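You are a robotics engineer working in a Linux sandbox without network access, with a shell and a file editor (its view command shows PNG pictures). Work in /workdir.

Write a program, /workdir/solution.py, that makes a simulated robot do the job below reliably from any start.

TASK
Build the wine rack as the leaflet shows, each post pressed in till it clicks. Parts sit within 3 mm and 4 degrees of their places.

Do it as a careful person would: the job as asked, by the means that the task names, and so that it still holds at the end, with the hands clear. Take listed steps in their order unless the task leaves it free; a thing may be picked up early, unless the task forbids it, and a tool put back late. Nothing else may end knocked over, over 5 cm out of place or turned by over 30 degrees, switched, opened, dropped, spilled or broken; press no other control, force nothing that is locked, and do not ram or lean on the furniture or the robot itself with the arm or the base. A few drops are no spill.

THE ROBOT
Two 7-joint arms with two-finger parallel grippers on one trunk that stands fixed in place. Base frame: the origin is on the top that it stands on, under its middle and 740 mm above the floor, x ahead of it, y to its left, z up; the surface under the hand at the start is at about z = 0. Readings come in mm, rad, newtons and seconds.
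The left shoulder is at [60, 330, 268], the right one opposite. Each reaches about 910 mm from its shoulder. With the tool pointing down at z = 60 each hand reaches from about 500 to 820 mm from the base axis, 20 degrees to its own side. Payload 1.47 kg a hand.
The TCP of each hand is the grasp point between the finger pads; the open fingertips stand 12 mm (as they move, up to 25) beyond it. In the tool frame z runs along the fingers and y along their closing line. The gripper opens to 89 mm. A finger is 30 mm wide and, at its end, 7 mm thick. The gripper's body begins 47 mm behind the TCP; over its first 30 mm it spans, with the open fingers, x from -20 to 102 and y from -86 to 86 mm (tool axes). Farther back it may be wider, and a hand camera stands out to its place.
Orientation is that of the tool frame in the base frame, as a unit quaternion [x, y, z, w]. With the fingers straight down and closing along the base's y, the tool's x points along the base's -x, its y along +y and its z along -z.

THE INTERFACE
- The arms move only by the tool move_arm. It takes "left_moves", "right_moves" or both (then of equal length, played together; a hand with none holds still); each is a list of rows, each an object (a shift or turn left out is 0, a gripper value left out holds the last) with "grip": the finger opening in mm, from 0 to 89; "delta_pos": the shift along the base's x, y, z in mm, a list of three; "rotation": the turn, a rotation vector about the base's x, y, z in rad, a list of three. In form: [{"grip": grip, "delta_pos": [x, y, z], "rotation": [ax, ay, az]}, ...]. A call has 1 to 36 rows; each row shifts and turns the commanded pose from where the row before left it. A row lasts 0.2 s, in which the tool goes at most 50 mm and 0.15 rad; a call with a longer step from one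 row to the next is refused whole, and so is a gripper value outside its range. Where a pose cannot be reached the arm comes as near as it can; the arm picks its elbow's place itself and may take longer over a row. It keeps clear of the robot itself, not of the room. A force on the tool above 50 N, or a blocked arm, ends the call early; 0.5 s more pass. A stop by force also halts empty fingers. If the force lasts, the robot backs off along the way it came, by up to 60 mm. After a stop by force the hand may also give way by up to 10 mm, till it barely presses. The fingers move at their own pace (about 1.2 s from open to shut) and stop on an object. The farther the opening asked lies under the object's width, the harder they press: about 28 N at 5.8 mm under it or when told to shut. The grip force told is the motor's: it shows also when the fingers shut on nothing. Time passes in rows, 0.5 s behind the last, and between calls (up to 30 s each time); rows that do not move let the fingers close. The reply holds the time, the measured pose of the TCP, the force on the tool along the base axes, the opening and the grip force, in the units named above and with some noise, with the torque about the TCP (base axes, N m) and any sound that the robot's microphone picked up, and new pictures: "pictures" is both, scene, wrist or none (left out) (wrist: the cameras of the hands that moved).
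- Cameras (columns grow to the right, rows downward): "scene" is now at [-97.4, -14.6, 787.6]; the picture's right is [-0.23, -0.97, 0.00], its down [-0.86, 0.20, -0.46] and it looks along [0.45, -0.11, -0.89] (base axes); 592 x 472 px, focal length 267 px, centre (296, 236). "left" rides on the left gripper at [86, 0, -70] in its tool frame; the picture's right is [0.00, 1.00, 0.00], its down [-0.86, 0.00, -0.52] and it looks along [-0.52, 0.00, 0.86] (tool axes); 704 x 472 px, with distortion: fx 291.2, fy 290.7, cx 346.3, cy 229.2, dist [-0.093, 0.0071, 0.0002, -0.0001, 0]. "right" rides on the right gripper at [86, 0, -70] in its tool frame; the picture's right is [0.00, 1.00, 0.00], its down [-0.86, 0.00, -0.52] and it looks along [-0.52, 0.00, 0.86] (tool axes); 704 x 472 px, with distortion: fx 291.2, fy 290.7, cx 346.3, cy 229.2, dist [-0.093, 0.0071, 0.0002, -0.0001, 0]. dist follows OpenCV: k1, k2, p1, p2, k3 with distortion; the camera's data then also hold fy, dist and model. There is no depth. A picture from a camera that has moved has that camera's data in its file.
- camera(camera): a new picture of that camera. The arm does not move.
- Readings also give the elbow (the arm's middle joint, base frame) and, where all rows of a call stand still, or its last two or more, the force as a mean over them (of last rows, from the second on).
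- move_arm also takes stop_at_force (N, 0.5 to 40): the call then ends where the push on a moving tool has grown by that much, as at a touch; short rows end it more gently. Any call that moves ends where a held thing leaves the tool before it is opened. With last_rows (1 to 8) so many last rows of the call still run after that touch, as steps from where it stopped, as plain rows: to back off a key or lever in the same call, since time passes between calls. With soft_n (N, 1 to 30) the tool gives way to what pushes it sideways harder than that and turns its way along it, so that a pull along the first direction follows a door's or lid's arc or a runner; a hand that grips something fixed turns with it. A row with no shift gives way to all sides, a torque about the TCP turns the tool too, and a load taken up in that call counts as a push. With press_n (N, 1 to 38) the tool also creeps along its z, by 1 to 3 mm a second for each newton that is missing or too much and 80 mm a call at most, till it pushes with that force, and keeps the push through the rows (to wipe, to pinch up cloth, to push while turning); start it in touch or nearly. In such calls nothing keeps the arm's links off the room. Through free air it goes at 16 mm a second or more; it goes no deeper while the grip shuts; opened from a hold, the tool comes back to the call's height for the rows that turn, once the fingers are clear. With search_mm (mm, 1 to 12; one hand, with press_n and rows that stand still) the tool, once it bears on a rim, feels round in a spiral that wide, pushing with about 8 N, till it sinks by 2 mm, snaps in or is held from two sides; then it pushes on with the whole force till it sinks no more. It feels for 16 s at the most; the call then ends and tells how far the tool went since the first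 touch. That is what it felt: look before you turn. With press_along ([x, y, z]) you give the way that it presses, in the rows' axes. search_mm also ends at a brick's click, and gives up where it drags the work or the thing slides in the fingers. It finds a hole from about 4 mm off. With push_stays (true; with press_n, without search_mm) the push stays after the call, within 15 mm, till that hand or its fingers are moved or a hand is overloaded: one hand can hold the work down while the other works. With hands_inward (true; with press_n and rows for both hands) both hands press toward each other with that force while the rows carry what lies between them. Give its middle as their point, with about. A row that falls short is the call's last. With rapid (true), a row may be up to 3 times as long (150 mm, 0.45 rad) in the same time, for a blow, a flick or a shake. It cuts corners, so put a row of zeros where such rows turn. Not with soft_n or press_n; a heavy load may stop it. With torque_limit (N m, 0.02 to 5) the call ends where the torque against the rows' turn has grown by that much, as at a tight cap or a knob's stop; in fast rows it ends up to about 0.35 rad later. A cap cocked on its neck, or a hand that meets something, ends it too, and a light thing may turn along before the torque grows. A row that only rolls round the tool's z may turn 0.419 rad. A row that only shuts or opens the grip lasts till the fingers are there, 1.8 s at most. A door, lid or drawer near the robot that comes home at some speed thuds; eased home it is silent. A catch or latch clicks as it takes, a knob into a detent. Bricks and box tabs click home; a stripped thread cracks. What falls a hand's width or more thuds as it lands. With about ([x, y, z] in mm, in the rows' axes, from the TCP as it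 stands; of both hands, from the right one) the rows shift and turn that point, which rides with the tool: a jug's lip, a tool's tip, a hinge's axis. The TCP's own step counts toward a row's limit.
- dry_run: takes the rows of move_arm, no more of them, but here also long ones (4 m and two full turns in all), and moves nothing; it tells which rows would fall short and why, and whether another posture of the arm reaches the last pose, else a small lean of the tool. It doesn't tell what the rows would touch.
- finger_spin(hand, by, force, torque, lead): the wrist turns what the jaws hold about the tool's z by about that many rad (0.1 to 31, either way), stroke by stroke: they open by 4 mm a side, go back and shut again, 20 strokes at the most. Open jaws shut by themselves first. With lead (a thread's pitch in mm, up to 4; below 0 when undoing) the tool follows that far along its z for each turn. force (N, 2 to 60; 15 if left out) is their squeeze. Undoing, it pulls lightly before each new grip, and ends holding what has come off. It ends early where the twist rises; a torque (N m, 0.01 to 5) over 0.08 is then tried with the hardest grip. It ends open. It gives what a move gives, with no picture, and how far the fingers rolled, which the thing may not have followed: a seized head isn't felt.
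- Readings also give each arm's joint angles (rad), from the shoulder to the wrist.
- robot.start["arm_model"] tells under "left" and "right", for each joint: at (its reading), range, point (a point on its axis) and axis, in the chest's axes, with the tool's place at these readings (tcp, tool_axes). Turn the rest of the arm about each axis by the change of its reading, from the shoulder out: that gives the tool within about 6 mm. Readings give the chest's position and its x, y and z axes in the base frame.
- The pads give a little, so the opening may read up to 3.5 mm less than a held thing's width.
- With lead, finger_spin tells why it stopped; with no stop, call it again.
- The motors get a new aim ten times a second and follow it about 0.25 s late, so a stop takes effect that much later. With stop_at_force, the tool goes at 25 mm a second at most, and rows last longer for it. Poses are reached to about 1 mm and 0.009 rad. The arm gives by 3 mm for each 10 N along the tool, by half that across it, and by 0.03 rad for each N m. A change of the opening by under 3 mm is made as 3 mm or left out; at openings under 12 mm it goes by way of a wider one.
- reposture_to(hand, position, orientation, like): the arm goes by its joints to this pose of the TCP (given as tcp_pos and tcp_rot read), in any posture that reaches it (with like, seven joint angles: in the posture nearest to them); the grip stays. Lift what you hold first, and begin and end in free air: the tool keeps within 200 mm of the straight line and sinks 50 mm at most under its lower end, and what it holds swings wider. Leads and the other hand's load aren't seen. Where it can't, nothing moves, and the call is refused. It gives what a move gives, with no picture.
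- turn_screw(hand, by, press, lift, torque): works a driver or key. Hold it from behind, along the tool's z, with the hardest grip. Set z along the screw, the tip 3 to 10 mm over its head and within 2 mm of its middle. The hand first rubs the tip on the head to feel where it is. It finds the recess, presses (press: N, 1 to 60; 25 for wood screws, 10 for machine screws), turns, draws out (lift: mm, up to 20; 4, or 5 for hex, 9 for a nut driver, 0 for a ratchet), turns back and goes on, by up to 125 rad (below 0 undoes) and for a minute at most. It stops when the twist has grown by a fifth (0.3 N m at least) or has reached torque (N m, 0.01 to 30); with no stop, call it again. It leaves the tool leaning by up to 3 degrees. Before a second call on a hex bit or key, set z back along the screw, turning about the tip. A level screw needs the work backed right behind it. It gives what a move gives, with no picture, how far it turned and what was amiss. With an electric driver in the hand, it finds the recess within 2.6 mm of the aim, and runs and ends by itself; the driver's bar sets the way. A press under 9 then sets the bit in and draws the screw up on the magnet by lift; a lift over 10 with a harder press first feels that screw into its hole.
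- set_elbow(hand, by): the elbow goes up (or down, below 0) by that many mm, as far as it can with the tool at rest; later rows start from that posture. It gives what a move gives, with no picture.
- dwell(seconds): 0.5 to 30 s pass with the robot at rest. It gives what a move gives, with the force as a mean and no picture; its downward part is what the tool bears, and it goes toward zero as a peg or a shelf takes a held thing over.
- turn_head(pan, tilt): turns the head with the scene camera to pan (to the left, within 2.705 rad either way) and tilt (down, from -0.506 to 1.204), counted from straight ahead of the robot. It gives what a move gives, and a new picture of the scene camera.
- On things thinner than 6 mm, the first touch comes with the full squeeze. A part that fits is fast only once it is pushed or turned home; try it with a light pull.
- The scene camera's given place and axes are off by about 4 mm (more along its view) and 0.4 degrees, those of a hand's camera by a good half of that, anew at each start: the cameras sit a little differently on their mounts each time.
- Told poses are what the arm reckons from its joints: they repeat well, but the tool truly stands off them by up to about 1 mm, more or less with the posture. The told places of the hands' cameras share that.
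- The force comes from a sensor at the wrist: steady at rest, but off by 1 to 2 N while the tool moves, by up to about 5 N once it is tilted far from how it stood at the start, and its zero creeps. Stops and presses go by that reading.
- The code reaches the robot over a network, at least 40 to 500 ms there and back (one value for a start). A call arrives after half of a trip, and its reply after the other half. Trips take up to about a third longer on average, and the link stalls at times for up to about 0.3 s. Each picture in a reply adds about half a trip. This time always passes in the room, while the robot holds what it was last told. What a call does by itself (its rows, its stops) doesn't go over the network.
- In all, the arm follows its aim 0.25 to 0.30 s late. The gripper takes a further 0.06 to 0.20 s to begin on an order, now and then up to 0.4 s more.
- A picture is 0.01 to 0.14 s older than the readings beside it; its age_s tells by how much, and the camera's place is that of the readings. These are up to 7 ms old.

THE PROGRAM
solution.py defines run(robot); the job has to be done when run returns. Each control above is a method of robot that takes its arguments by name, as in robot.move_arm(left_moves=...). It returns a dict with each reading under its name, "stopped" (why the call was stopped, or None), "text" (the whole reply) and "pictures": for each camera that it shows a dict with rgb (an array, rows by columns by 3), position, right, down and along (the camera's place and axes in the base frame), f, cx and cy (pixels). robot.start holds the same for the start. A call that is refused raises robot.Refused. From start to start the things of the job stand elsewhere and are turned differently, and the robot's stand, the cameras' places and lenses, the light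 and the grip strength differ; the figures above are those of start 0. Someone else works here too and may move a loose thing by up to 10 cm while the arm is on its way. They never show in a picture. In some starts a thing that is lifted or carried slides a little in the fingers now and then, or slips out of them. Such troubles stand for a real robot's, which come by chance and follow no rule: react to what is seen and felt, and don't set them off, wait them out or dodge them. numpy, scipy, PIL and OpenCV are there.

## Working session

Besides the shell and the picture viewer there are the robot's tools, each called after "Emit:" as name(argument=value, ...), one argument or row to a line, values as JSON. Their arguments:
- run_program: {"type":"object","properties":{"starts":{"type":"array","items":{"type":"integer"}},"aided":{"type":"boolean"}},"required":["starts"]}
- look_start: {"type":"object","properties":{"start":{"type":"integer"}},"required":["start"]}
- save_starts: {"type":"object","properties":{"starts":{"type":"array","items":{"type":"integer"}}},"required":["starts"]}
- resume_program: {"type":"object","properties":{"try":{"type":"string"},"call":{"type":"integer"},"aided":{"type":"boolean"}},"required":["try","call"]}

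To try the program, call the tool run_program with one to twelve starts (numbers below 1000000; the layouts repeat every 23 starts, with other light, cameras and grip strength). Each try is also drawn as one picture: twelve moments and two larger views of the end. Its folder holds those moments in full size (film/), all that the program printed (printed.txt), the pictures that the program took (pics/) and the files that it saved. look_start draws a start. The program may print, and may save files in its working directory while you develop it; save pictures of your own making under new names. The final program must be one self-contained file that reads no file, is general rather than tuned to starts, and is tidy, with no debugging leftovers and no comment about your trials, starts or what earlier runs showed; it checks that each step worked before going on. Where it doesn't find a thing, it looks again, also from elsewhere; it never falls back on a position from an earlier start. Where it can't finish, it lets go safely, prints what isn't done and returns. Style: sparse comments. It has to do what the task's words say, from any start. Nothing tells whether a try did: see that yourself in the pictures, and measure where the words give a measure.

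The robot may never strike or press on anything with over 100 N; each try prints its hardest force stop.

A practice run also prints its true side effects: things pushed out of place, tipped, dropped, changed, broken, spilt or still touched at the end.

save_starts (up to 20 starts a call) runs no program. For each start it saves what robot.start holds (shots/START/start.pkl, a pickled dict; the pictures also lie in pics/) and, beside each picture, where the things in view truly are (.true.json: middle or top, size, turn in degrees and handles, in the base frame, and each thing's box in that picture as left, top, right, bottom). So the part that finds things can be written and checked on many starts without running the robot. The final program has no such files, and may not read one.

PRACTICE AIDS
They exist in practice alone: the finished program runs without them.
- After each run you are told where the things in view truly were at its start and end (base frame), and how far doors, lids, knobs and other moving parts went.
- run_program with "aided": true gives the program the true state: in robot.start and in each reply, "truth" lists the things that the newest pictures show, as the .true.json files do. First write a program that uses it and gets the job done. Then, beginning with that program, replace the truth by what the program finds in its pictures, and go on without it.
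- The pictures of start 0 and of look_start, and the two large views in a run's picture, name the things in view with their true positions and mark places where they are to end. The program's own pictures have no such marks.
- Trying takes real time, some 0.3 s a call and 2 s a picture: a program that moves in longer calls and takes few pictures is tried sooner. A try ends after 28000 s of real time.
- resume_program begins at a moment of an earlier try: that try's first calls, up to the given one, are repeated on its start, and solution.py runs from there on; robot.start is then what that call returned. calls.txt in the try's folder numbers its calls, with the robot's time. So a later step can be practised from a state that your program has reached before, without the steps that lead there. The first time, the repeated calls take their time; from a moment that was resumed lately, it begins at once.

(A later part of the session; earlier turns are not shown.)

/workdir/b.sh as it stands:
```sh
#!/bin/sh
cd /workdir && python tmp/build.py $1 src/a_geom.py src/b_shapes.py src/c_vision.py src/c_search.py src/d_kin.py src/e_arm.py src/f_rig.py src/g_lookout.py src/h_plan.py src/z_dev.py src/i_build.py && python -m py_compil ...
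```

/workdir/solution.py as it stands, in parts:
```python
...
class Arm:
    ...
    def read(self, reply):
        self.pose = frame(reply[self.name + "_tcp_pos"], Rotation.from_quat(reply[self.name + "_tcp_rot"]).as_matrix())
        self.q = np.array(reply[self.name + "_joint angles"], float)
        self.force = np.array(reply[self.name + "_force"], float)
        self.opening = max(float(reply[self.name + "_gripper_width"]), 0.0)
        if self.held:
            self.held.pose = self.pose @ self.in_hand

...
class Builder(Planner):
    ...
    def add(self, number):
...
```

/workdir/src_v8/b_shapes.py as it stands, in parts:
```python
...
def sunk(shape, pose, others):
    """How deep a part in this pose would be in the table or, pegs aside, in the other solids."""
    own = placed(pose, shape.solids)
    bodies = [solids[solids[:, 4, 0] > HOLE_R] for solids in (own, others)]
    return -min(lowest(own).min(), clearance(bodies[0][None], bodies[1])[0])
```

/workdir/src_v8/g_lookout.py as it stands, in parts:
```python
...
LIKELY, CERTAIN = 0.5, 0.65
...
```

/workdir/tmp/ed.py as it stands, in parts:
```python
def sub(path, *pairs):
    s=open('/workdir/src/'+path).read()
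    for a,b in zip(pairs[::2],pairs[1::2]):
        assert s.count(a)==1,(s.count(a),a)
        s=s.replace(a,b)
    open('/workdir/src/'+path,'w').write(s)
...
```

```bash
cd /workdir && cat src/g_lookout.py src/c_search.py
```

```text
from f_rig import *  # DEV


# ---------------------------------------------------------------- keeping track of the parts

STOCK = {"base": 1, "holder": 2, "neck rail": 3, "bottle rail": 3, "top bar": 2, "post": 8}
STATIONS = [(330, 150, -90, 0.3), (240, 110, 180, 0.3), (470, 200, 180, 0.45),
            (430, 540, -150, 0.45), (300, 660, -90, 0.4), (130, 600, 180, 0.35)]
MORE_STATIONS = [(420, 60, 0, 0.3), (400, 340, 90, 0.3), (250, 560, 0, 0.3), (0, 620, -90, 0.3), (130, 130, -135, 0.2)]
LIKELY, CERTAIN = 0.5, 0.65
UNMOVED = stiffness([1.5, 1.5, 0.2], [0.01, 0.01, 0.05])
UPRIGHT = stiffness([20, 20, 1.5], [2e-4, 2e-4, 0.3])
EYE = np.array([86.0, 0, -70])


def camera_at(eye, yaw, lean):
    pose = tool_down(eye, yaw, lean)
    return shifted(pose, -pose[:3, :3] @ EYE)


def learn_whites(views):
    for lens in {view.lens for view in views}:
        colours = np.concatenate([view.table_colours() for view in views if view.lens is lens])
        for tolerance in (0.15, 0.05, 0.02):
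            tone = tones(colours, np.median(colours, 0))
            colours = colours[(np.abs(tone[:, 1:]) < tolerance).all(1)]
        lens.white = np.median(colours, 0)


def stocked_holder(pose, views):
    """A holder and its posts, the way round in which the views show them."""
    ways = [[Part("holder", way)] + [Part("post", way @ frame([x, 0, 42])) for x in HOLDER_SOCKETS]
            for way in (pose, pose @ frame([0, 56, 0]) @ turn(EZ, np.pi))]
    return max(ways, key=lambda parts: sum(tint(post.shape, post.pose, views, NO_SOLIDS) for post in parts[1:]))


def guesses(kind, cloud, random):
    """Axes along which a stray part may lie, with the credit each needs: the likeliest patches, then beside them."""
    axes = []
    while len(axes) < 4 and (axis := locate(kind, cloud, random, leaning=True)) is not None:
        axes.append(axis)
        yield axis, LIKELY
    along = SHAPES[kind].half.max() / 3
    for offset, axis in itertools.product([(along, 0, 0), (-along, 0, 0), (0, 9, 0), (0, -9, 0)], axes[:3]):
        yield axis @ frame(offset), CERTAIN


class Lookout(Rig):
    def __init__(self, robot):
        super().__init__(robot)
        self.rack, self.table = {}, ANYWHERE

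    def loose(self):
        taken = [*self.rack.values(), *(arm.held for arm in self.arms)]
        return [part for part in self.parts if part not in taken and part.kind != "holder"]

    def off_base(self, points):
        """How far outside the base's outline each point lies."""
        return (np.abs(apply(inverse(self.rack[0].pose), points)[..., :2]) - SHAPES["base"].half[:2]).max(-1)

    def on_rack(self, part):
        return part.position[2] > self.rack[0].position[2] + 8 and self.off_base(part.position) < 0

    def missing(self):
        return [kind for kind, count in STOCK.items() for _ in range(count - sum(p.kind == kind for p in self.parts))]

    def screens(self, *parts):
        """What may hide these parts from a camera."""
        return np.concatenate([NO_SOLIDS] + [grown(part.solids, -0.5) for part in self.parts if part not in parts])

    def tour(self, stations):
        views = []
        for arm in (arm for arm in self.arms if not arm.held):
            self.park(self.other(arm))
            self.grip(arm, 89)
            for x, y, yaw, lean in stations:
                for height in (400, 520):
                    if self.go_to(arm, [camera_at([x, arm.side * y, height], arm.side * math.radians(yaw), lean)]):
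                        views.append(self.look(arm))
                        break
        return views

    def views_round(self, spot):
        views = []
        for arm in sorted(self.arms, key=lambda arm: -arm.side * spot[1]):
            if arm.held or len(views) > 2:
                continue
            self.park(self.other(arm))
            self.grip(arm, 89)
            for bearing in np.arange(4) * np.pi / 2:
                poses = [camera_at([spot[0] - reach * math.cos(yaw), spot[1] - reach * math.sin(yaw), height], yaw, lean)
                         for yaw in bearing + np.array([-0.4, 0, 0.4])
                         for reach, height, lean in ((140, 340, -0.1), (120, 470, 0.1))]
                if self.go_to(arm, poses):
                    views.append(self.look(arm))
        return views

    def survey(self):
        for arm in self.arms:
            self.move(arm, tool_down([min(arm.pose[0, 3], 400), arm.pose[1, 3], 330], 0))
        self.take_stock(self.tour(STATIONS))
        self.search()

    def take_stock(self, views):
        learn_whites(views)
        ground = Cloud(views, [-150, -950, 0], [950, 950, 0])
        self.table = find_table(ground)
        leaflet = find_leaflet(ground, self.table, self.random)
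        cloud = Cloud(views, [*self.table[0], 10], [*self.table[1], 25], leaflet_solids(leaflet), self.table)
        self.parts, axes = [], {}
        for kind in self.missing()[:-STOCK["post"]]:
            axis = locate(kind, cloud, self.random)
            if axis is None:
                continue
            fit, _ = identify(kind, axis, views, self.screens())
            if kind == "holder":
                self.parts += stocked_holder(fit.pose, views)
            else:
                self.parts.append(Part(kind, fit.pose, fit.prior))
                axes[self.parts[-1]] = axis
        calibrate(self.parts, views, self.screens)
        for part in list(self.parts):
            if part in axes:
                fit, score = identify(part.kind, axes[part], views, self.screens(part))
            else:
                near = best_views(views, part.pose, self.screens(part))
                fit = Fit(part.shape, part.pose, near, self.screens(part))
                score = credit(part.shape, fit, near, self.screens(part))
            part.pose, part.prior = fit.pose, fit.prior
            part.score = score  # DEV
            if score < CERTAIN and part.kind != "holder":
                self.lose(part)
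        calibrate(self.parts, views, self.screens)
        self.rack = {0: part for part in self.parts if part.kind == "base"}
        beyond = span((self.table[1, 0], 1500), (-1500, 1500), (0, 330))
        self.scenery = np.concatenate([leaflet_solids(leaflet, views, self.screens()), [beyond]])

    def search(self):
        """Looks for what is missing: where it was last known to be, then all over the table."""
        if self.rack and self.rack_in_doubt:
            self.search_round(self.rack[0].position)
        while self.missing() and self.clues:
            self.search_round(self.clues.pop(0))
        self.clues = []
        if self.missing():
            self.review(self.tour(STATIONS + MORE_STATIONS), *self.table, 85)

    def search_round(self, spot):
        low, high = np.maximum(spot[:2] - 240, self.table[0]), np.minimum(spot[:2] + 240, self.table[1])
        self.review(self.views_round(spot), low, high, 80 + max([30] + [part.position[2] for part in self.rack.values()]))

    def review(self, views, low, high, top):
        """Checks the known parts between two corners, and takes in what else lies there."""
        if not views:
            return
        if self.rack:
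            self.rack_in_doubt = not (self.follow_rack(best_views(views, self.rack[0].pose, NO_SOLIDS)) or self.find_rack(views))
        for part in self.loose():
            if (part.position[:2] > low).all() and (part.position[:2] < high).all() and not self.confirm(part, views):
                self.lose(part)
        known = np.concatenate([self.solids(), self.scenery[:-1]])
        cloud = Cloud(views, [*low, 5], [*high, top], known, self.table)
        for kind in self.missing():
            for axis, needed in guesses(kind, cloud, self.random):
                fit, score = identify(kind, axis, views, self.screens(), leaning=True)
                if score > needed and sunk(SHAPES[kind], fit.pose, self.solids()) < 6:
                    self.take_in(kind, fit)
                    break

    def take_in(self, kind, fit):
        """Adds a part that has turned up, as the nearest lost one of its kind if there is one."""
        part = min((part for part in self.lost if part.kind == kind),
                   key=lambda part: gap_between(part.pose, fit.pose)[0], default=Part(kind, fit.pose))
        part.pose, part.prior = fit.pose, fit.prior
        self.lost = [other for other in self.lost if other is not part]
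        self.parts.append(part)
        if kind == "base":
            self.rack = {0: part}

    def confirm(self, part, views):
        """Refines a loose part's pose; False if the views ought to show it and don't."""
        screens = self.screens(part)
        views = best_views(views, part.pose, screens)
        fit = unmoved = Fit(part.shape, part.pose, views, screens, part.prior + UNMOVED * (len(views) == 1))
        if fit.seen < 40:
            return True
        bonus = 0 if slid_by(part.shape, fit.pose, views, screens) else 0.1
        if fit.support < 0.75 or not bonus:
            fit = max(unmoved, fit_sliding(part.shape, part.pose, views, screens, part.prior),
                      key=lambda fit: fit.support + bonus * (fit is unmoved) - 0.04 * max(sunk(part.shape, fit.pose, screens) - 3, 0))
        score = credit(part.shape, fit, views, screens)
        report("    confirm", part.kind, show(fit.pose), fit.pose[:3, 3] - part.position, fit.support, score, fit.seen)  # DEV
        if part.kind in RAILS and turned_over(part.shape, fit, views, screens).evidence > fit.evidence + 15:
            report("    TURNED OVER")  # DEV
            return False
        if score > LIKELY:
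            shift, spin = step_between(part.pose, fit.pose)
            roll = part.pose[:3, 2] * (part.pose[:3, 2] @ spin) * (part.kind == "post")
            part.pose = twisted(part.pose, np.r_[shift, spin - roll])
        return score > LIKELY

    def follow_rack(self, views, start=None):
        """Moves what is built, as one piece, to where the views show it; False if they don't."""
        origin, built = self.rack[0].pose, list(self.rack.values())
        shape = joined([part.shape for part in built], [inverse(origin) @ part.pose for part in built])
        guess = resting_poses("base", origin if start is None else start)[0]
        fit = Fit(shape, guess, views, self.screens(*built), UPRIGHT, (4.0, 2.0, 1.0))
        if fit.support < CERTAIN:
            wider = Fit(shape, guess, views, self.screens(*built), UPRIGHT, (14.0, *WIDE_REACH))
            fit = max(fit, wider, key=lambda fit: fit.support)
        report("    rack", fit.pose[:3, 3] - origin[:3, 3], np.degrees(heading(inverse(origin) @ fit.pose)), fit.support, fit.seen)  # DEV
        if fit.seen < 40:
            return start is None
        if fit.support > LIKELY:
            for part in built + [part for part in self.loose() if self.on_rack(part)]:
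                part.pose = fit.pose @ inverse(origin) @ part.pose
        return fit.support > LIKELY

    def find_rack(self, views):
        """Finds the rack again after it was shifted."""
        origin = self.rack[0].pose
        cloud = Cloud(views, [*(origin[:2, 3] - 280), 15], [*(origin[:2, 3] + 280), 15], NO_SOLIDS, self.table)
        axis = locate("base", cloud, self.random)
        if axis is None:
            return False
        way = resting_poses("base", axis)[0]
        way = way if way[:3, 0] @ origin[:3, 0] > 0 else way @ turn(EZ, np.pi)
        return any(self.follow_rack(views, way @ frame([x, y, 0])) for x in (0, -18, 18) for y in (0, -18, 18))
from c_vision import *  # DEV


# ---------------------------------------------------------------- searching by colour

ANYWHERE = np.array([[-3000.0, -3000.0], [3000.0, 3000.0]])
RAILS = ("neck rail", "bottle rail")


class Cloud:
    """The colours that some views show at the cells of a block of space."""

    CELL = 5.0

    def __init__(self, views, low, high, solids=NO_SOLIDS, table=ANYWHERE):
        axes = [np.arange(a, b + 1, self.CELL) for a, b in zip(low, high)]
        self.low, self.shape, self.points = np.array(low, float), [len(axis) for axis in axes], lattice(*axes)
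        self.labels = np.array([view.labels_at(self.points, solids, table) for view in views])
        self.seen = (self.labels != UNSEEN).sum(0)

    def votes(self, colour):
        return (self.labels == LABEL[colour]).sum(0)

    def evidence(self, colour):
        share = (self.votes(colour) - self.votes("table")) / np.maximum(self.seen, 2)
        return ndimage.gaussian_filter(np.maximum(share, 0).reshape(self.shape), 0.7, mode="nearest")

    def erase(self, colour, pose, half):
        within = (np.abs(apply(inverse(pose), self.points)) < half).all(1)
        self.labels[within & (self.labels == LABEL[colour])] = OTHER

    def best_place(self, colour, core, halo, attitudes, heights, random):
        """The pose that has most of the colour at its core points and least at its halo points."""
        field = np.pad(self.evidence(colour), 1)
        offsets = np.concatenate([core, halo])
        weights = np.r_[np.full(len(core), 1 / len(core)), np.full(len(halo), -0.5 / max(len(halo), 1))]

        def scores(centres, rots, order):
            cells = (centres[:, None] + offsets @ np.swapaxes(rots, -1, -2) - self.low) / self.CELL + 1
            return ndimage.map_coordinates(field, np.moveaxis(cells, -1, 0), order=order, prefilter=False) @ weights

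        z = self.points[:, 2]
        seeds = self.points[(field[1:-1, 1:-1, 1:-1].ravel() > 0.25) & (z >= heights[0]) & (z <= heights[1])]
        if not len(seeds):
            return None, 0.0
        seeds = random.permutation(seeds)[:int(6e6 / len(attitudes) / len(offsets))]
        table = np.array([scores(seeds, rot, 0) for rot in attitudes])
        attitude, seed = np.unravel_index(table.argmax(), table.shape)
        pose, level = frame(seeds[seed], attitudes[attitude]), np.allclose(attitudes[:, 2, 2], 1)
        for size in (1, 1, 0.6, 0.4, 0.25):
            twists = size * random.normal(size=(300, 6)) * ([7, 7, 0, 0, 0, 0.05] if level else [6, 6, 4, 0.07, 0.07, 0.07])
            found = scores(pose[:3, 3] + twists[:, :3], rotvec(twists[:, 3:]) @ pose[:3, :3], 1)
            pose = twisted(pose, twists[np.argsort(-found)[:12]].mean(0))
        return pose, found.max()


def attitudes(yaws, tilts=(0,)):
    """Rotations of the x axis to so many headings at each of these tilts (degrees)."""
    return Rotation.from_euler("ZY", [(yaw * 360 / yaws, tilt) for tilt in tilts for yaw in range(yaws)
                                      if tilt or yaw < yaws / 2], degrees=True).as_matrix()


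def footprint(length, width):
    """Points inside a flat rectangle and points round it."""
    xs, ys = np.linspace(-1, 1, 11) * (length / 2 - 5), np.linspace(-1, 1, 1 + int(width / 30)) * max(width / 2 - 11, 0)
    sides = lattice(xs[1::2], np.array(SIGNS) * (width / 2 + 9), [0])
    return lattice(xs, ys, [0]), np.concatenate([sides, lattice(np.array(SIGNS) * (length / 2 + 8), ys, [0])])


def resting_poses(kind, axis):
    """How a part whose length runs along the x axis of `axis` may rest on the table or in a holder."""
    flat = frame(axis[:3, 3] * [1, 1, 0], rotvec(EZ * heading(axis)))
    if kind == "base":
        return [flat @ frame(18 * EZ)]
    if kind == "holder":
        return [flat @ turn(EZ, a) @ frame([0, -28, 9]) for a in (0, np.pi)]
    if kind == "post" and abs(axis[2, 0]) > 0.7:
        return [frame(flat[:3, 3] + 51 * EZ)]
    if kind == "post":
        return [flat @ frame(11 * EZ) @ turn(EY, s * np.pi / 2) for s in SIGNS]
    height, off = (16, 7) if kind == "top bar" else (18, 0)
    return ([flat @ frame(height * EZ) @ turn(EX, a) for a in (0, np.pi)]
            + [flat @ frame(11 * EZ) @ turn(EX, s * np.pi / 2) @ frame(-off * EZ) for s in SIGNS])


def leaning_poses(kind, axis):
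    if kind == "post":
        return [axis @ turn(EY, s * np.pi / 2) for s in SIGNS]
    return [axis @ turn(EX, k * np.pi / 4) @ frame(-7 * EZ * (kind == "top bar")) for k in range(8)]


LOOSE = stiffness(12, 0.25)
NEARLY_FLAT = stiffness([20, 20, 3], [0.01, 0.01, 0.3])
WIDE_REACH = (9.0, 5.0, 3.0, 1.5)


def best_views(views, pose, solids, count=5):
    spots = apply(pose, np.vstack([np.eye(3), -np.eye(3)]) * [50, 12, 20])
    worth = [view.sees(spots, [solids]).mean() / np.linalg.norm(view.pose[:3, 3] - pose[:3, 3]) for view in views]
    return [views[i] for i in np.argsort(worth)[::-1][:count] if worth[i] > 0]


def locate(kind, cloud, random, leaning=False):
    """Takes the likeliest patch for this kind of part out of the cloud, as a frame with x along its length."""
    shape = SHAPES[kind]
    length, width = (POST_BODY, WIDTH) if kind == "post" else 2 * shape.half[:2]
    if kind == "post":
        turns, heights = attitudes(24, (0, 20, 40, 65, 90)), (5, 300)
    elif leaning and width < 30:
        turns, heights = attitudes(60, (0, 6, 13, 22, 35)), (5, 300)
    else:
        turns, heights = attitudes(72), (10, 25) if kind == "top bar" else (15, 15)
    axis, score = cloud.best_place(shape.colour, *footprint(length, width), turns, heights, random)
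    if score < 0.15:
        return None
    cloud.erase(shape.colour, axis, [length / 2 + 8, width / 2 + 5, 22])
    return axis


def credit(shape, fit, views, solids):
    """How well the views bear out a fit, by its edges and by its colour."""
    return min(fit.support, 1.5 * tint(shape, fit.pose, views, solids))


def slid_by(shape, pose, views, solids):
    """How far along its length a top bar lies from this pose, by where the views show red. Its edges hardly tell."""
    if shape.colour != "red":
        return 0
    spots, slides = apply(pose, lattice(np.arange(-190, 191, 2), [0], [7])), np.arange(-110, 111, 2)
    misses = np.abs(slides) / 20
    for view in views:
        eye, seen = view.pose[:3, 3], spots[view.sees(spots, [solids])]
        red = tones(view.colours_at(seen), view.white) @ [0, 1, -1] > 0.4
        for k, slide in enumerate(slides):
            own = placed(pose @ frame(slide * EX), shape.solids)
            to_body, to_pegs = (first_hits(eye, 2 * seen - eye, some) for some in (own[:1], own[1:]))
            misses[k] += np.where(to_body < to_pegs, ~red, red / 2).sum()
    slide = slides[misses.argmin()]
    report("      red", slide, misses.min(), misses[slides == 0])  # DEV
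    return slide if abs(slide) > 5 else 0


def fit_sliding(shape, pose, views, solids, prior):
    """A fit that is also tried some way along the part's length, where few edges tell its place."""
    first = Fit(shape, pose, views, solids, prior, WIDE_REACH)
    steps = np.arange(1, 5 if shape.half.max() > 100 else 3)
    slides = {*(9 * steps), *(-9 * steps), slid_by(shape, first.pose, views, solids)} - {0}
    ways = np.outer(sorted(slides), first.pose[:3, shape.half.argmax()])
    return max([first] + [Fit(shape, shifted(first.pose, way), views, solids, prior) for way in ways],
               key=lambda fit: fit.support - 0.02 * (fit is not first))


def turned_over(shape, fit, views, solids):
    return Fit(shape, fit.pose @ turn(EX, np.pi), views, solids, fit.prior)


def identify(kind, axis, views, solids, leaning=False):
    """The best fit among the ways that such a part can lie along this axis, and its credit."""
    shape, views = SHAPES[kind], best_views(views, axis, solids)
    trials = [(pose, NEARLY_FLAT if kind == "top bar" else ON_TABLE) for pose in resting_poses(kind, axis)]
    if leaning and kind != "base":
        trials += [(pose, LOOSE) for pose in leaning_poses(kind, axis)]

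    def merit(fit):
        return fit.support - 0.03 * (fit.prior is LOOSE) - 0.03 * max(sunk(shape, fit.pose, solids) - 3, 0)

    fits = [Fit(shape, pose, views, solids, prior, WIDE_REACH) for pose, prior in trials]
    first = np.array([f.support for f in fits])  # DEV
    fits = [fit_sliding(shape, fit.pose, views, solids, fit.prior) for fit in sorted(fits, key=merit)[-3:]]
    best = max(fits, key=merit)
    if kind in RAILS:
        best = max(best, turned_over(shape, best, views, solids), key=lambda fit: fit.evidence)
    report("   identify", kind, show(axis), show(best.pose), first, np.array([f.support for f in fits]), len(views), tint(shape, best.pose, views, solids))  # DEV
    return best, credit(shape, best, views, solids)


def find_table(ground):
    """The table's corners (low, high) from a cloud of the plane z = 0."""
    grey = (ground.votes("table") > ground.seen / 3).reshape(ground.shape[:2])
    patches, _ = ndimage.label(ndimage.binary_opening(grey, iterations=2))
    sizes = np.bincount(patches.ravel())
    grey = (patches > 0) & (sizes[patches] > 0.05 * sizes[1:].max())
    spans = [np.flatnonzero(grey.sum(1 - axis) > 25)[[0, -1]] for axis in (0, 1)]
    return ground.low[:2] + ground.CELL * np.array(spans).T


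def find_leaflet(ground, table, random):
    """The rough pose of the leaflet's board, which leans back from its foot, or None."""
    ground.labels[:, ground.points[:, 0] > table[1, 0] - 10] = OTHER
    across = np.linspace(-205, 205, 15)
    core = np.concatenate([lattice([0, 8], across, [0]), lattice([40, 80], [-205, 205], [0])])
    halo = np.concatenate([lattice([-14], across, [0]), lattice([0, 40, 80], [-225, 225], [0])])
    turns = Rotation.from_rotvec(np.outer(np.linspace(-0.8, 0.8, 33), EZ)).as_matrix()
    foot, score = ground.best_place("cream", core, halo, turns, (0, 0), random)
    report("   leaflet", show(foot), score)  # DEV
    return foot @ frame(-7 * EX) @ turn(EY, 0.5) if score > 0.15 else None


def leaflet_solids(pose, views=(), screens=NO_SOLIDS):
    """The space that the leaflet takes up, with a margin that is slim if the views show its edges well."""
    if pose is None:
        return NO_SOLIDS
    fit = Fit(LEAFLET, pose, views, screens, stiffness([20, 20, 0.1], [0.002, 0.02, 0.1]), WIDE_REACH)
    report("   leaflet", show(fit.pose), fit.support)  # DEV
    pose, margin = (fit.pose, [2, 8, 0]) if fit.support > 0.55 else (pose, [8, 14, 0])
    return placed(pose, grown(LEAFLET.solids, margin))
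```

```bash
cd /workdir/tmp && python - <<'EOF'
from ed import sub
sub('g_lookout.py', '''                if score > needed and sunk(''', '''                if score > (CERTAIN if self.clues else needed) and sunk(''')
EOF
cd /workdir && sed -n '/def review/,/def take_in/p' src/g_lookout.py | head -20; ls start0/pics; ls runs/037_start214/pics | head -20; cat src/b_shapes.py | sed -n 1,140p
```

```text
    def review(self, views, low, high, top):
        """Checks the known parts between two corners, and takes in what else lies there."""
        if not views:
            return
        if self.rack:
            self.rack_in_doubt = not (self.follow_rack(best_views(views, self.rack[0].pose, NO_SOLIDS)) or self.find_rack(views))
        for part in self.loose():
            if (part.position[:2] > low).all() and (part.position[:2] < high).all() and not self.confirm(part, views):
                self.lose(part)
        known = np.concatenate([self.solids(), self.scenery[:-1]])
        cloud = Cloud(views, [*low, 5], [*high, top], known, self.table)
        for kind in self.missing():
            for axis, needed in guesses(kind, cloud, self.random):
                fit, score = identify(kind, axis, views, self.screens(), leaning=True)
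                if score > (CERTAIN if self.clues else needed) and sunk(SHAPES[kind], fit.pose, self.solids()) < 6:
                    self.take_in(kind, fit)
                    break

    def take_in(self, kind, fit):
000_left.json
000_left.png
000_right.json
000_right.png
000_scene.json
000_scene.png
000_left.json
000_left.png
000_right.json
000_right.png
000_scene.json
000_scene.png
009_left.json
009_left.png
011_left.json
011_left.png
014_left.json
014_left.png
018_left.json
018_left.png
021_left.json
021_left.png
024_left.json
024_left.png
030_right.json
030_right.png
from a_geom import *  # DEV


# ---------------------------------------------------------------- shapes (mm)

PEG_X, PEG_Y, PEG_LENGTH = 110.0, 65.0, 14.0
THIN_PEG, THICK_PEG, HOLE_R = 4.3, 5.7, 5.85
RAIL_HEIGHT, POST_BODY, WIDTH = 36.0, 66.0, 22.0
TIER = RAIL_HEIGHT + POST_BODY
HOLDER_SOCKETS = (-97.5, -32.5, 32.5, 97.5)
SIGNS = (-1, 1)


def box(centre, half, rot=np.eye(3), round_=False):
    """A solid as rows: centre, three axes, half sizes, and a flag for a cylinder along z."""
    return np.vstack([centre, np.asarray(rot).T, half, [round_, 0, 0]]).astype(float)


def span(x, y, z):
    low, high = np.sort([x, y, z]).T
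    return box((low + high) / 2, (high - low) / 2)


def placed(T, solids):
    """Solids (n, 6, 3) carried by one frame or by a stack of frames."""
    out = np.broadcast_to(solids, T.shape[:-2] + solids.shape).copy()
    out[..., :4, :] = solids[:, :4] @ np.swapaxes(T[..., None, :3, :3], -1, -2)
    out[..., 0, :] += T[..., None, :3, 3]
    return out


def grown(solids, by):
    out = solids.copy()
    out[..., 4, :] += by
    return out


def lowest(solids):
    return solids[..., 0, 2] - (np.abs(solids[..., 1:4, 2]) * solids[..., 4, :]).sum(-1)


def highest(solids):
    return 2 * solids[..., 0, 2] - lowest(solids)


class Shape:
    """Sharp edges, round sides, points on the faces and solids of a part, about its own middle."""

    def __init__(self, colour):
        self.colour = colour
        self.edges, self.sides, self.skin, self.solids = [], [], [], []

    def edge(self, points, tangents, face_a, face_b, weight):
        rows = np.broadcast_arrays(points, tangents, face_a, face_b, np.full(3, float(weight)))
        self.edges.append(np.stack(rows, 1))

    def line(self, a, b, face_a, face_b, weight=1.0, step=5.0):
        a, b = np.array(a, float), np.array(b, float)
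        count = max(1, round((np.linalg.norm(b - a) - 3) / step))
        t = (np.arange(count)[:, None] + 0.5) / count
        self.edge(a + t * (b - a), unit(b - a), face_a, face_b, weight)

    def ring(self, centre, radius, up, outward, weight=1.0, count=16):
        angle = np.arange(count) * 2 * np.pi / count
        radial = np.stack([np.cos(angle), np.sin(angle), 0 * angle], 1)
        self.edge(centre + radius * radial, np.cross(EZ, radial), up * EZ, outward * radial, weight)

    def rod(self, x, y, z, radius, weight=1.0, step=3.0):
        self.solids.append(box([x, y, np.mean(z)], [radius, radius, abs(z[1] - z[0]) / 2], round_=True))
        self.sides += [[x, y, h, radius, weight] for h in np.arange(min(z) + 2, max(z) - 1.9, step)]

    def peg(self, x, y, foot, up, radius):
        self.rod(x, y, (foot, foot + up * (PEG_LENGTH - 0.5)), radius, 1.5, 2.0)
        self.ring([x, y, foot + up * (PEG_LENGTH - 1.2)], radius - 0.1, up, 1)

    def slab(self, x, y, z, weight=1.0, step=5.0, skip=()):
        limits = np.array([x, y, z], float)
        for along in range(3):
            i, j = [k for k in range(3) if k != along]
            for si, sj in itertools.product((0, 1), repeat=2):
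                if (along, sj) in skip:
                    continue
                ends = np.zeros((2, 3))
                ends[:, along], ends[:, i], ends[:, j] = limits[along], limits[i, si], limits[j, sj]
                self.line(*ends, SIGNS[si] * np.eye(3)[i], SIGNS[sj] * np.eye(3)[j], weight, step)
        self.solids.append(span(x, y, z))

    def paint(self, xs, ys, zs, normal):
        self.skin += [[point, normal] for point in itertools.product(xs, ys, zs)]

    def finish(self):
        self.edges = np.concatenate(self.edges)
        self.sides = np.array(self.sides, float).reshape(-1, 5)
        self.skin, self.solids = np.array(self.skin, float), np.array(self.solids)
        low = (self.solids[:, 0] - self.solids[:, 4]).min(0)
        high = (self.solids[:, 0] + self.solids[:, 4]).max(0)
        self.half = (high - low) / 2
        return self


def base_shape():
    shape = Shape("base")
    shape.slab((-134.6, 134.6), (-87.6, 87.6), (-17.6, 3.2), 0.5, 7.0)
    for sx, sy in itertools.product(SIGNS, SIGNS):
        shape.peg(sx * PEG_X, sy * PEG_Y, 4, 1, THIN_PEG)
    shape.paint(np.linspace(-125, 125, 9), np.linspace(-78, 78, 6), [4], EZ)
    return shape.finish()


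def rail_shape(colour, notch, depth, middle=47.0):
    shape, top, side = Shape(colour), RAIL_HEIGHT / 2, WIDTH / 2
    shape.slab((-125, 125), (-side, side), (-top, top), skip=[(0, 1)])
    shape.solids = [span((-125, 125), (-side, side), (-top, top - depth))]
    inner, outer = middle - notch, middle + notch
    for x in ((-125, -outer), (-inner, inner), (outer, 125)):
        shape.solids.append(span(x, (-side, side), (top - depth - 2, top)))
        for s in SIGNS:
            shape.line([x[0], s * side, top], [x[1], s * side, top], s * EY, EZ)
    radius = (notch ** 2 + depth ** 2) / (2 * depth)
    opening = math.asin(notch / radius)
    angle = np.linspace(-0.85, 0.85, round(notch / 2))[:, None] * opening
    inward = -np.sin(angle) * EX + np.cos(angle) * EZ
    for s, t in itertools.product(SIGNS, SIGNS):
        x = s * middle + t * notch
        wall = -t * math.sin(opening) * EX + math.cos(opening) * EZ
        shape.line([x, -side, top], [x, side, top], wall, EZ, step=2.5)
        centre = np.array([s * middle, t * side, top - depth + radius])
        shape.edge(centre - radius * inward, np.cross(inward, EY), t * EY, inward, 1.0)
        shape.ring([s * PEG_X, 0, t * top], HOLE_R, t, -1, 1.5, 20)
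    xs = np.linspace(-120, 120, 25)
    shape.paint([-120, -95, -85, -8, 0, 8, 85, 95, 120], [-5, 5], [top], EZ)
    shape.paint(xs[np.abs(np.abs(xs) - PEG_X) > 8], [0], [-top], -EZ)
    for s in SIGNS:
        shape.paint(xs, [s * side], [-4], s * EY)
    return shape.finish()


def post_shape():
    shape = Shape("black")
    shape.rod(0, 0, (-POST_BODY / 2, POST_BODY / 2), WIDTH / 2 - 0.2)
```

View /workdir/start0/pics/000_scene.png

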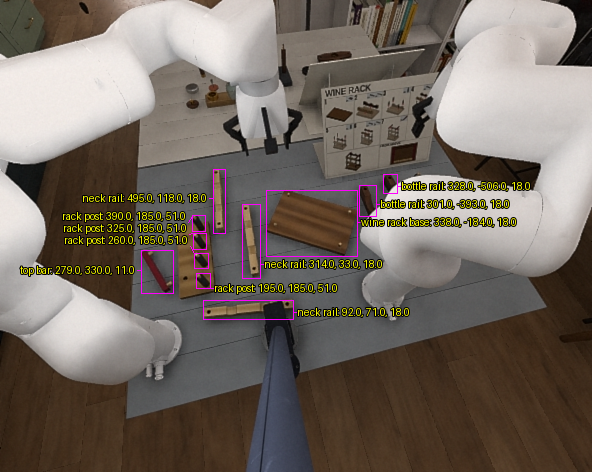

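```bash
cd /workdir && ls tmp/*.png pics 2>/dev/null | head -40; cat tmp/dv.py | head -60
```

```text
tmp/leaf.png
tmp/m.png
tmp/m0.png
tmp/m1.png
tmp/m2.png
tmp/m3.png

pics:
import sys; sys.path.insert(0,'/workdir/src')
from c_search import *
import c_search
import pickle,json,time
from PIL import Image
np.set_printoptions(precision=2,suppress=True,linewidth=160)
def tcp(r,h): return frame(r[h+'_tcp_pos'],Rotation.from_quat(r[h+'_tcp_rot']).as_matrix())
def truth(s):
    th={}
    for c in ['scene','left','right']:
        for t in json.load(open(f'/workdir/shots/{s%23}/pics/000_{c}.true.json'))['things']: th[(t['name'],tuple(t['centre']))]=t
    parts=[]
    for t in th.values():
        k={'wine rack base':'base','rack post':'post'}.get(t['name'],t['name']); yaw=np.radians(t['yaw'])
        R=rotvec(EZ*yaw)
        if k=='top bar': R=R@rotvec(EZ*np.pi/2)@rotvec(EX*np.radians(t['tilt']))
        p=Part(k,frame(t['centre'],R)); p.tilt=t['tilt']
        if k!='post': parts.append(p)
    ps=np.array([t['centre'] for t in th.values() if t['name']=='rack post']); x0=ps[:,0].min()
    for y,yaw in ((ps[:,1].max(),0),(ps[:,1].min(),np.pi)):
        parts.append(Part('holder',frame([x0+97.5,y,9],rotvec(EZ*yaw))))
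        for i in range(4): parts.append(Part('post',frame([x0+65*i,y,51])))
    return parts
def besides(parts):
    return lambda p: np.concatenate([NO_SOLIDS]+[grown(o.solids,-.5) for o in parts if o is not p])
def draw(view,parts,k=2,rot=True,crop=None,others=None):
    im=cv2.resize(np.clip(view.image,0,255).astype(np.uint8),None,fx=k,fy=k,interpolation=cv2.INTER_CUBIC)
    for p in parts:
        m=Matches(view,p.shape,p.pose,besides(others or parts)(p),1.0)
        if not len(m.points): continue
        r=m.linearise(p.pose)[0]
        for u,e,w in zip(view.project(apply(p.pose,m.points)),r,m.weights):
            c=(0,255,0) if (abs(e)<.6 and w>.1) else (0,100,255) if (abs(e)<1.2 and w>.1) else (255,0,0)
            x,y=np.round((u+.5)*k-.5).astype(int); im[y:y+1+(k>2),x:x+1+(k>2)]=c
            if k<=2: cv2.circle(im,(int(x),int(y)),1,c,-1)
    if rot: im=im[::-1,::-1]
    if crop: im=im[crop[1]*k:crop[3]*k,crop[0]*k:crop[2]*k]
    return np.ascontiguousarray(im)
def save(ims,cols=2,path='/workdir/tmp/m.png'):
    w=max(i.shape[1] for i in ims);h=max(i.shape[0] for i in ims)
    M=np.zeros((h*((len(ims)+cols-1)//cols),w*min(cols,len(ims)),3),np.uint8)
    for k,i in enumerate(ims): M[(k//cols)*h:(k//cols)*h+i.shape[0],(k%cols)*w:(k%cols)*w+i.shape[1]]=i
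    Image.fromarray(M).save(path)
def show(T): return np.r_[T[:3,3],np.degrees(Rotation.from_matrix(T[:3,:3]).as_euler('ZYX'))]
import glob,os
def shots(run):
    d='/workdir/runs/'+run; S=pickle.load(open(d+'/shots.pkl','rb'))
    P=[p for p in sorted(glob.glob(d+'/pics/*.png'),key=lambda p:int(os.path.basename(p).split('_')[0])) if not os.path.basename(p).startswith('000') and 'scene' not in p]
    for s,p in zip(S,P): s['path']=p
    return S
def mkview(s,lenses):
    v=View(dict(s['meta'],rgb=np.array(Image.open(s['path']).convert('RGB'))),lenses.setdefault(s['hand'],Lens()),s['pose'],s['opening']); v.blockers=s['blockers']; v.hand=s['hand']; v.shot=s
    return v
def views(run):
    L={}; return [mkview(s,L) for s in shots(run)]
VERB=[True]
c_search.show=show; c_search.report=lambda *a:VERB[0] and print(*[round(x,2) if isinstance(x,float) else x for x in a])
```

View /workdir/tmp/leaf.png

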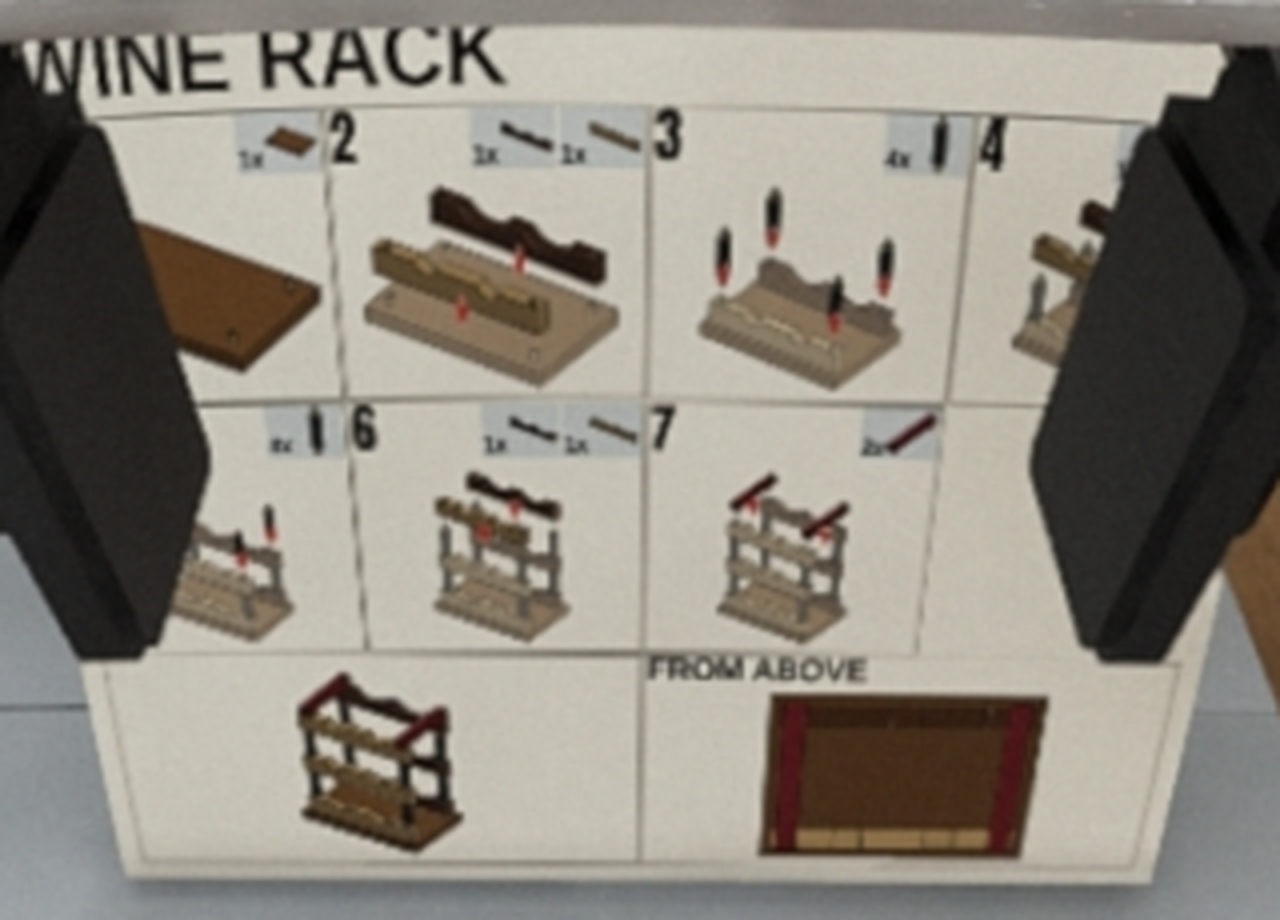

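```bash
cd /workdir && cp -r src src_v9 && ./b.sh -final && grep -n -E "DEV|report\(|trace|open\(|pickle|show\(|print\(|import " solution.py; echo; grep -n "#" solution.py; python - <<'EOF'
import ast,re,collections
src=open('/workdir/solution.py').read()
t=ast.parse(src)
names=collections.Counter(re.findall(r'[A-Za-z_][A-Za-z_0-9]*',src))
defs=set()
for n in ast.walk(t):
    if isinstance(n,(ast.FunctionDef,ast.ClassDef)): defs.add(n.name)
    elif isinstance(n,ast.Name) and isinstance(n.ctx,ast.Store): defs.add(n.id)
    elif isinstance(n,ast.Attribute) and isinstance(n.ctx,ast.Store): defs.add(n.attr)
    elif isinstance(n,ast.arg): defs.add(n.arg)
    elif isinstance(n,ast.alias): defs.add((n.asname or n.name).split('.')[0])
print('once:',[d for d in defs if names[d]<2])
# unused locals / args
for f in ast.walk(t):
    if isinstance(f,ast.FunctionDef):
        st={n.id for n in ast.walk(f) if isinstance(n,ast.Name) and isinstance(n.ctx,ast.Store)}|{a.arg for a in f.args.args}
        ld={n.id for n in ast.walk(f) if isinstance(n,ast.Name) and isinstance(n.ctx,ast.Load)}
        u=st-ld-{'_','self'}
        if u: print(f.name,u)
sa={n.attr for n in ast.walk(t) if isinstance(n,ast.Attribute) and isinstance(n.ctx,ast.Store)}
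la={n.attr for n in ast.walk(t) if isinstance(n,ast.Attribute) and isinstance(n.ctx,ast.Load)}
print('attrs',sa-la)
print(max(map(len,src.splitlines())), sum(len(l)>130 for l in src.splitlines()))
EOF
```

```text
2195 solution.py
2:import collections
3:import functools
4:import itertools
5:import math
7:import cv2
8:import numpy as np
9:from numpy.linalg import inv as inverse
10:from scipy import ndimage
11:from scipy.spatial.transform import Rotation
736:def footprint(length, width):
786:    axis, score = cloud.best_place(shape.colour, *footprint(length, width), turns, heights, random)
2184:            print(f"Not done, as {trouble}. Still to be put in:", ", ".join(f"{n} x {kind}" for kind, n in left.items()))
2187:            print("Not done: the hands could not be taken back to their rest.")
2189:            print(f"Not done: {self.silent_posts} of the posts stand in their holes but did not click.")
2191:            print("The wine rack is built.")

17:# ---------------------------------------------------------------- rigid frames
76:# ---------------------------------------------------------------- shapes (mm)
301:# ---------------------------------------------------------------- clearances
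348:# ---------------------------------------------------------------- pictures
504:# ---------------------------------------------------------------- fitting shapes to edges
677:# ---------------------------------------------------------------- searching by colour
877:# ---------------------------------------------------------------- arm kinematics
985:# ---------------------------------------------------------------- one arm
1011:        mirrored = at_shoulder @ np.diag([1, -self.side, 1, 1])  # the limbs are given for the right arm
1196:# ---------------------------------------------------------------- the robot and what it knows of the table
1344:# ---------------------------------------------------------------- keeping track of the parts
1567:# ---------------------------------------------------------------- choosing parts, hands and grasps
1777:# ---------------------------------------------------------------- building
1824:        share = 0.5 if kind in RAILS else 1.0  # a rail has play, so it is drawn toward its proper place
1963:        for _ in FEET[part.kind]:  # a search may find one foot's hole only
2000:        for height in (0, 15):  # the fingertips may stand out under the part
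once: ['run']
attrs set()
138 6
```

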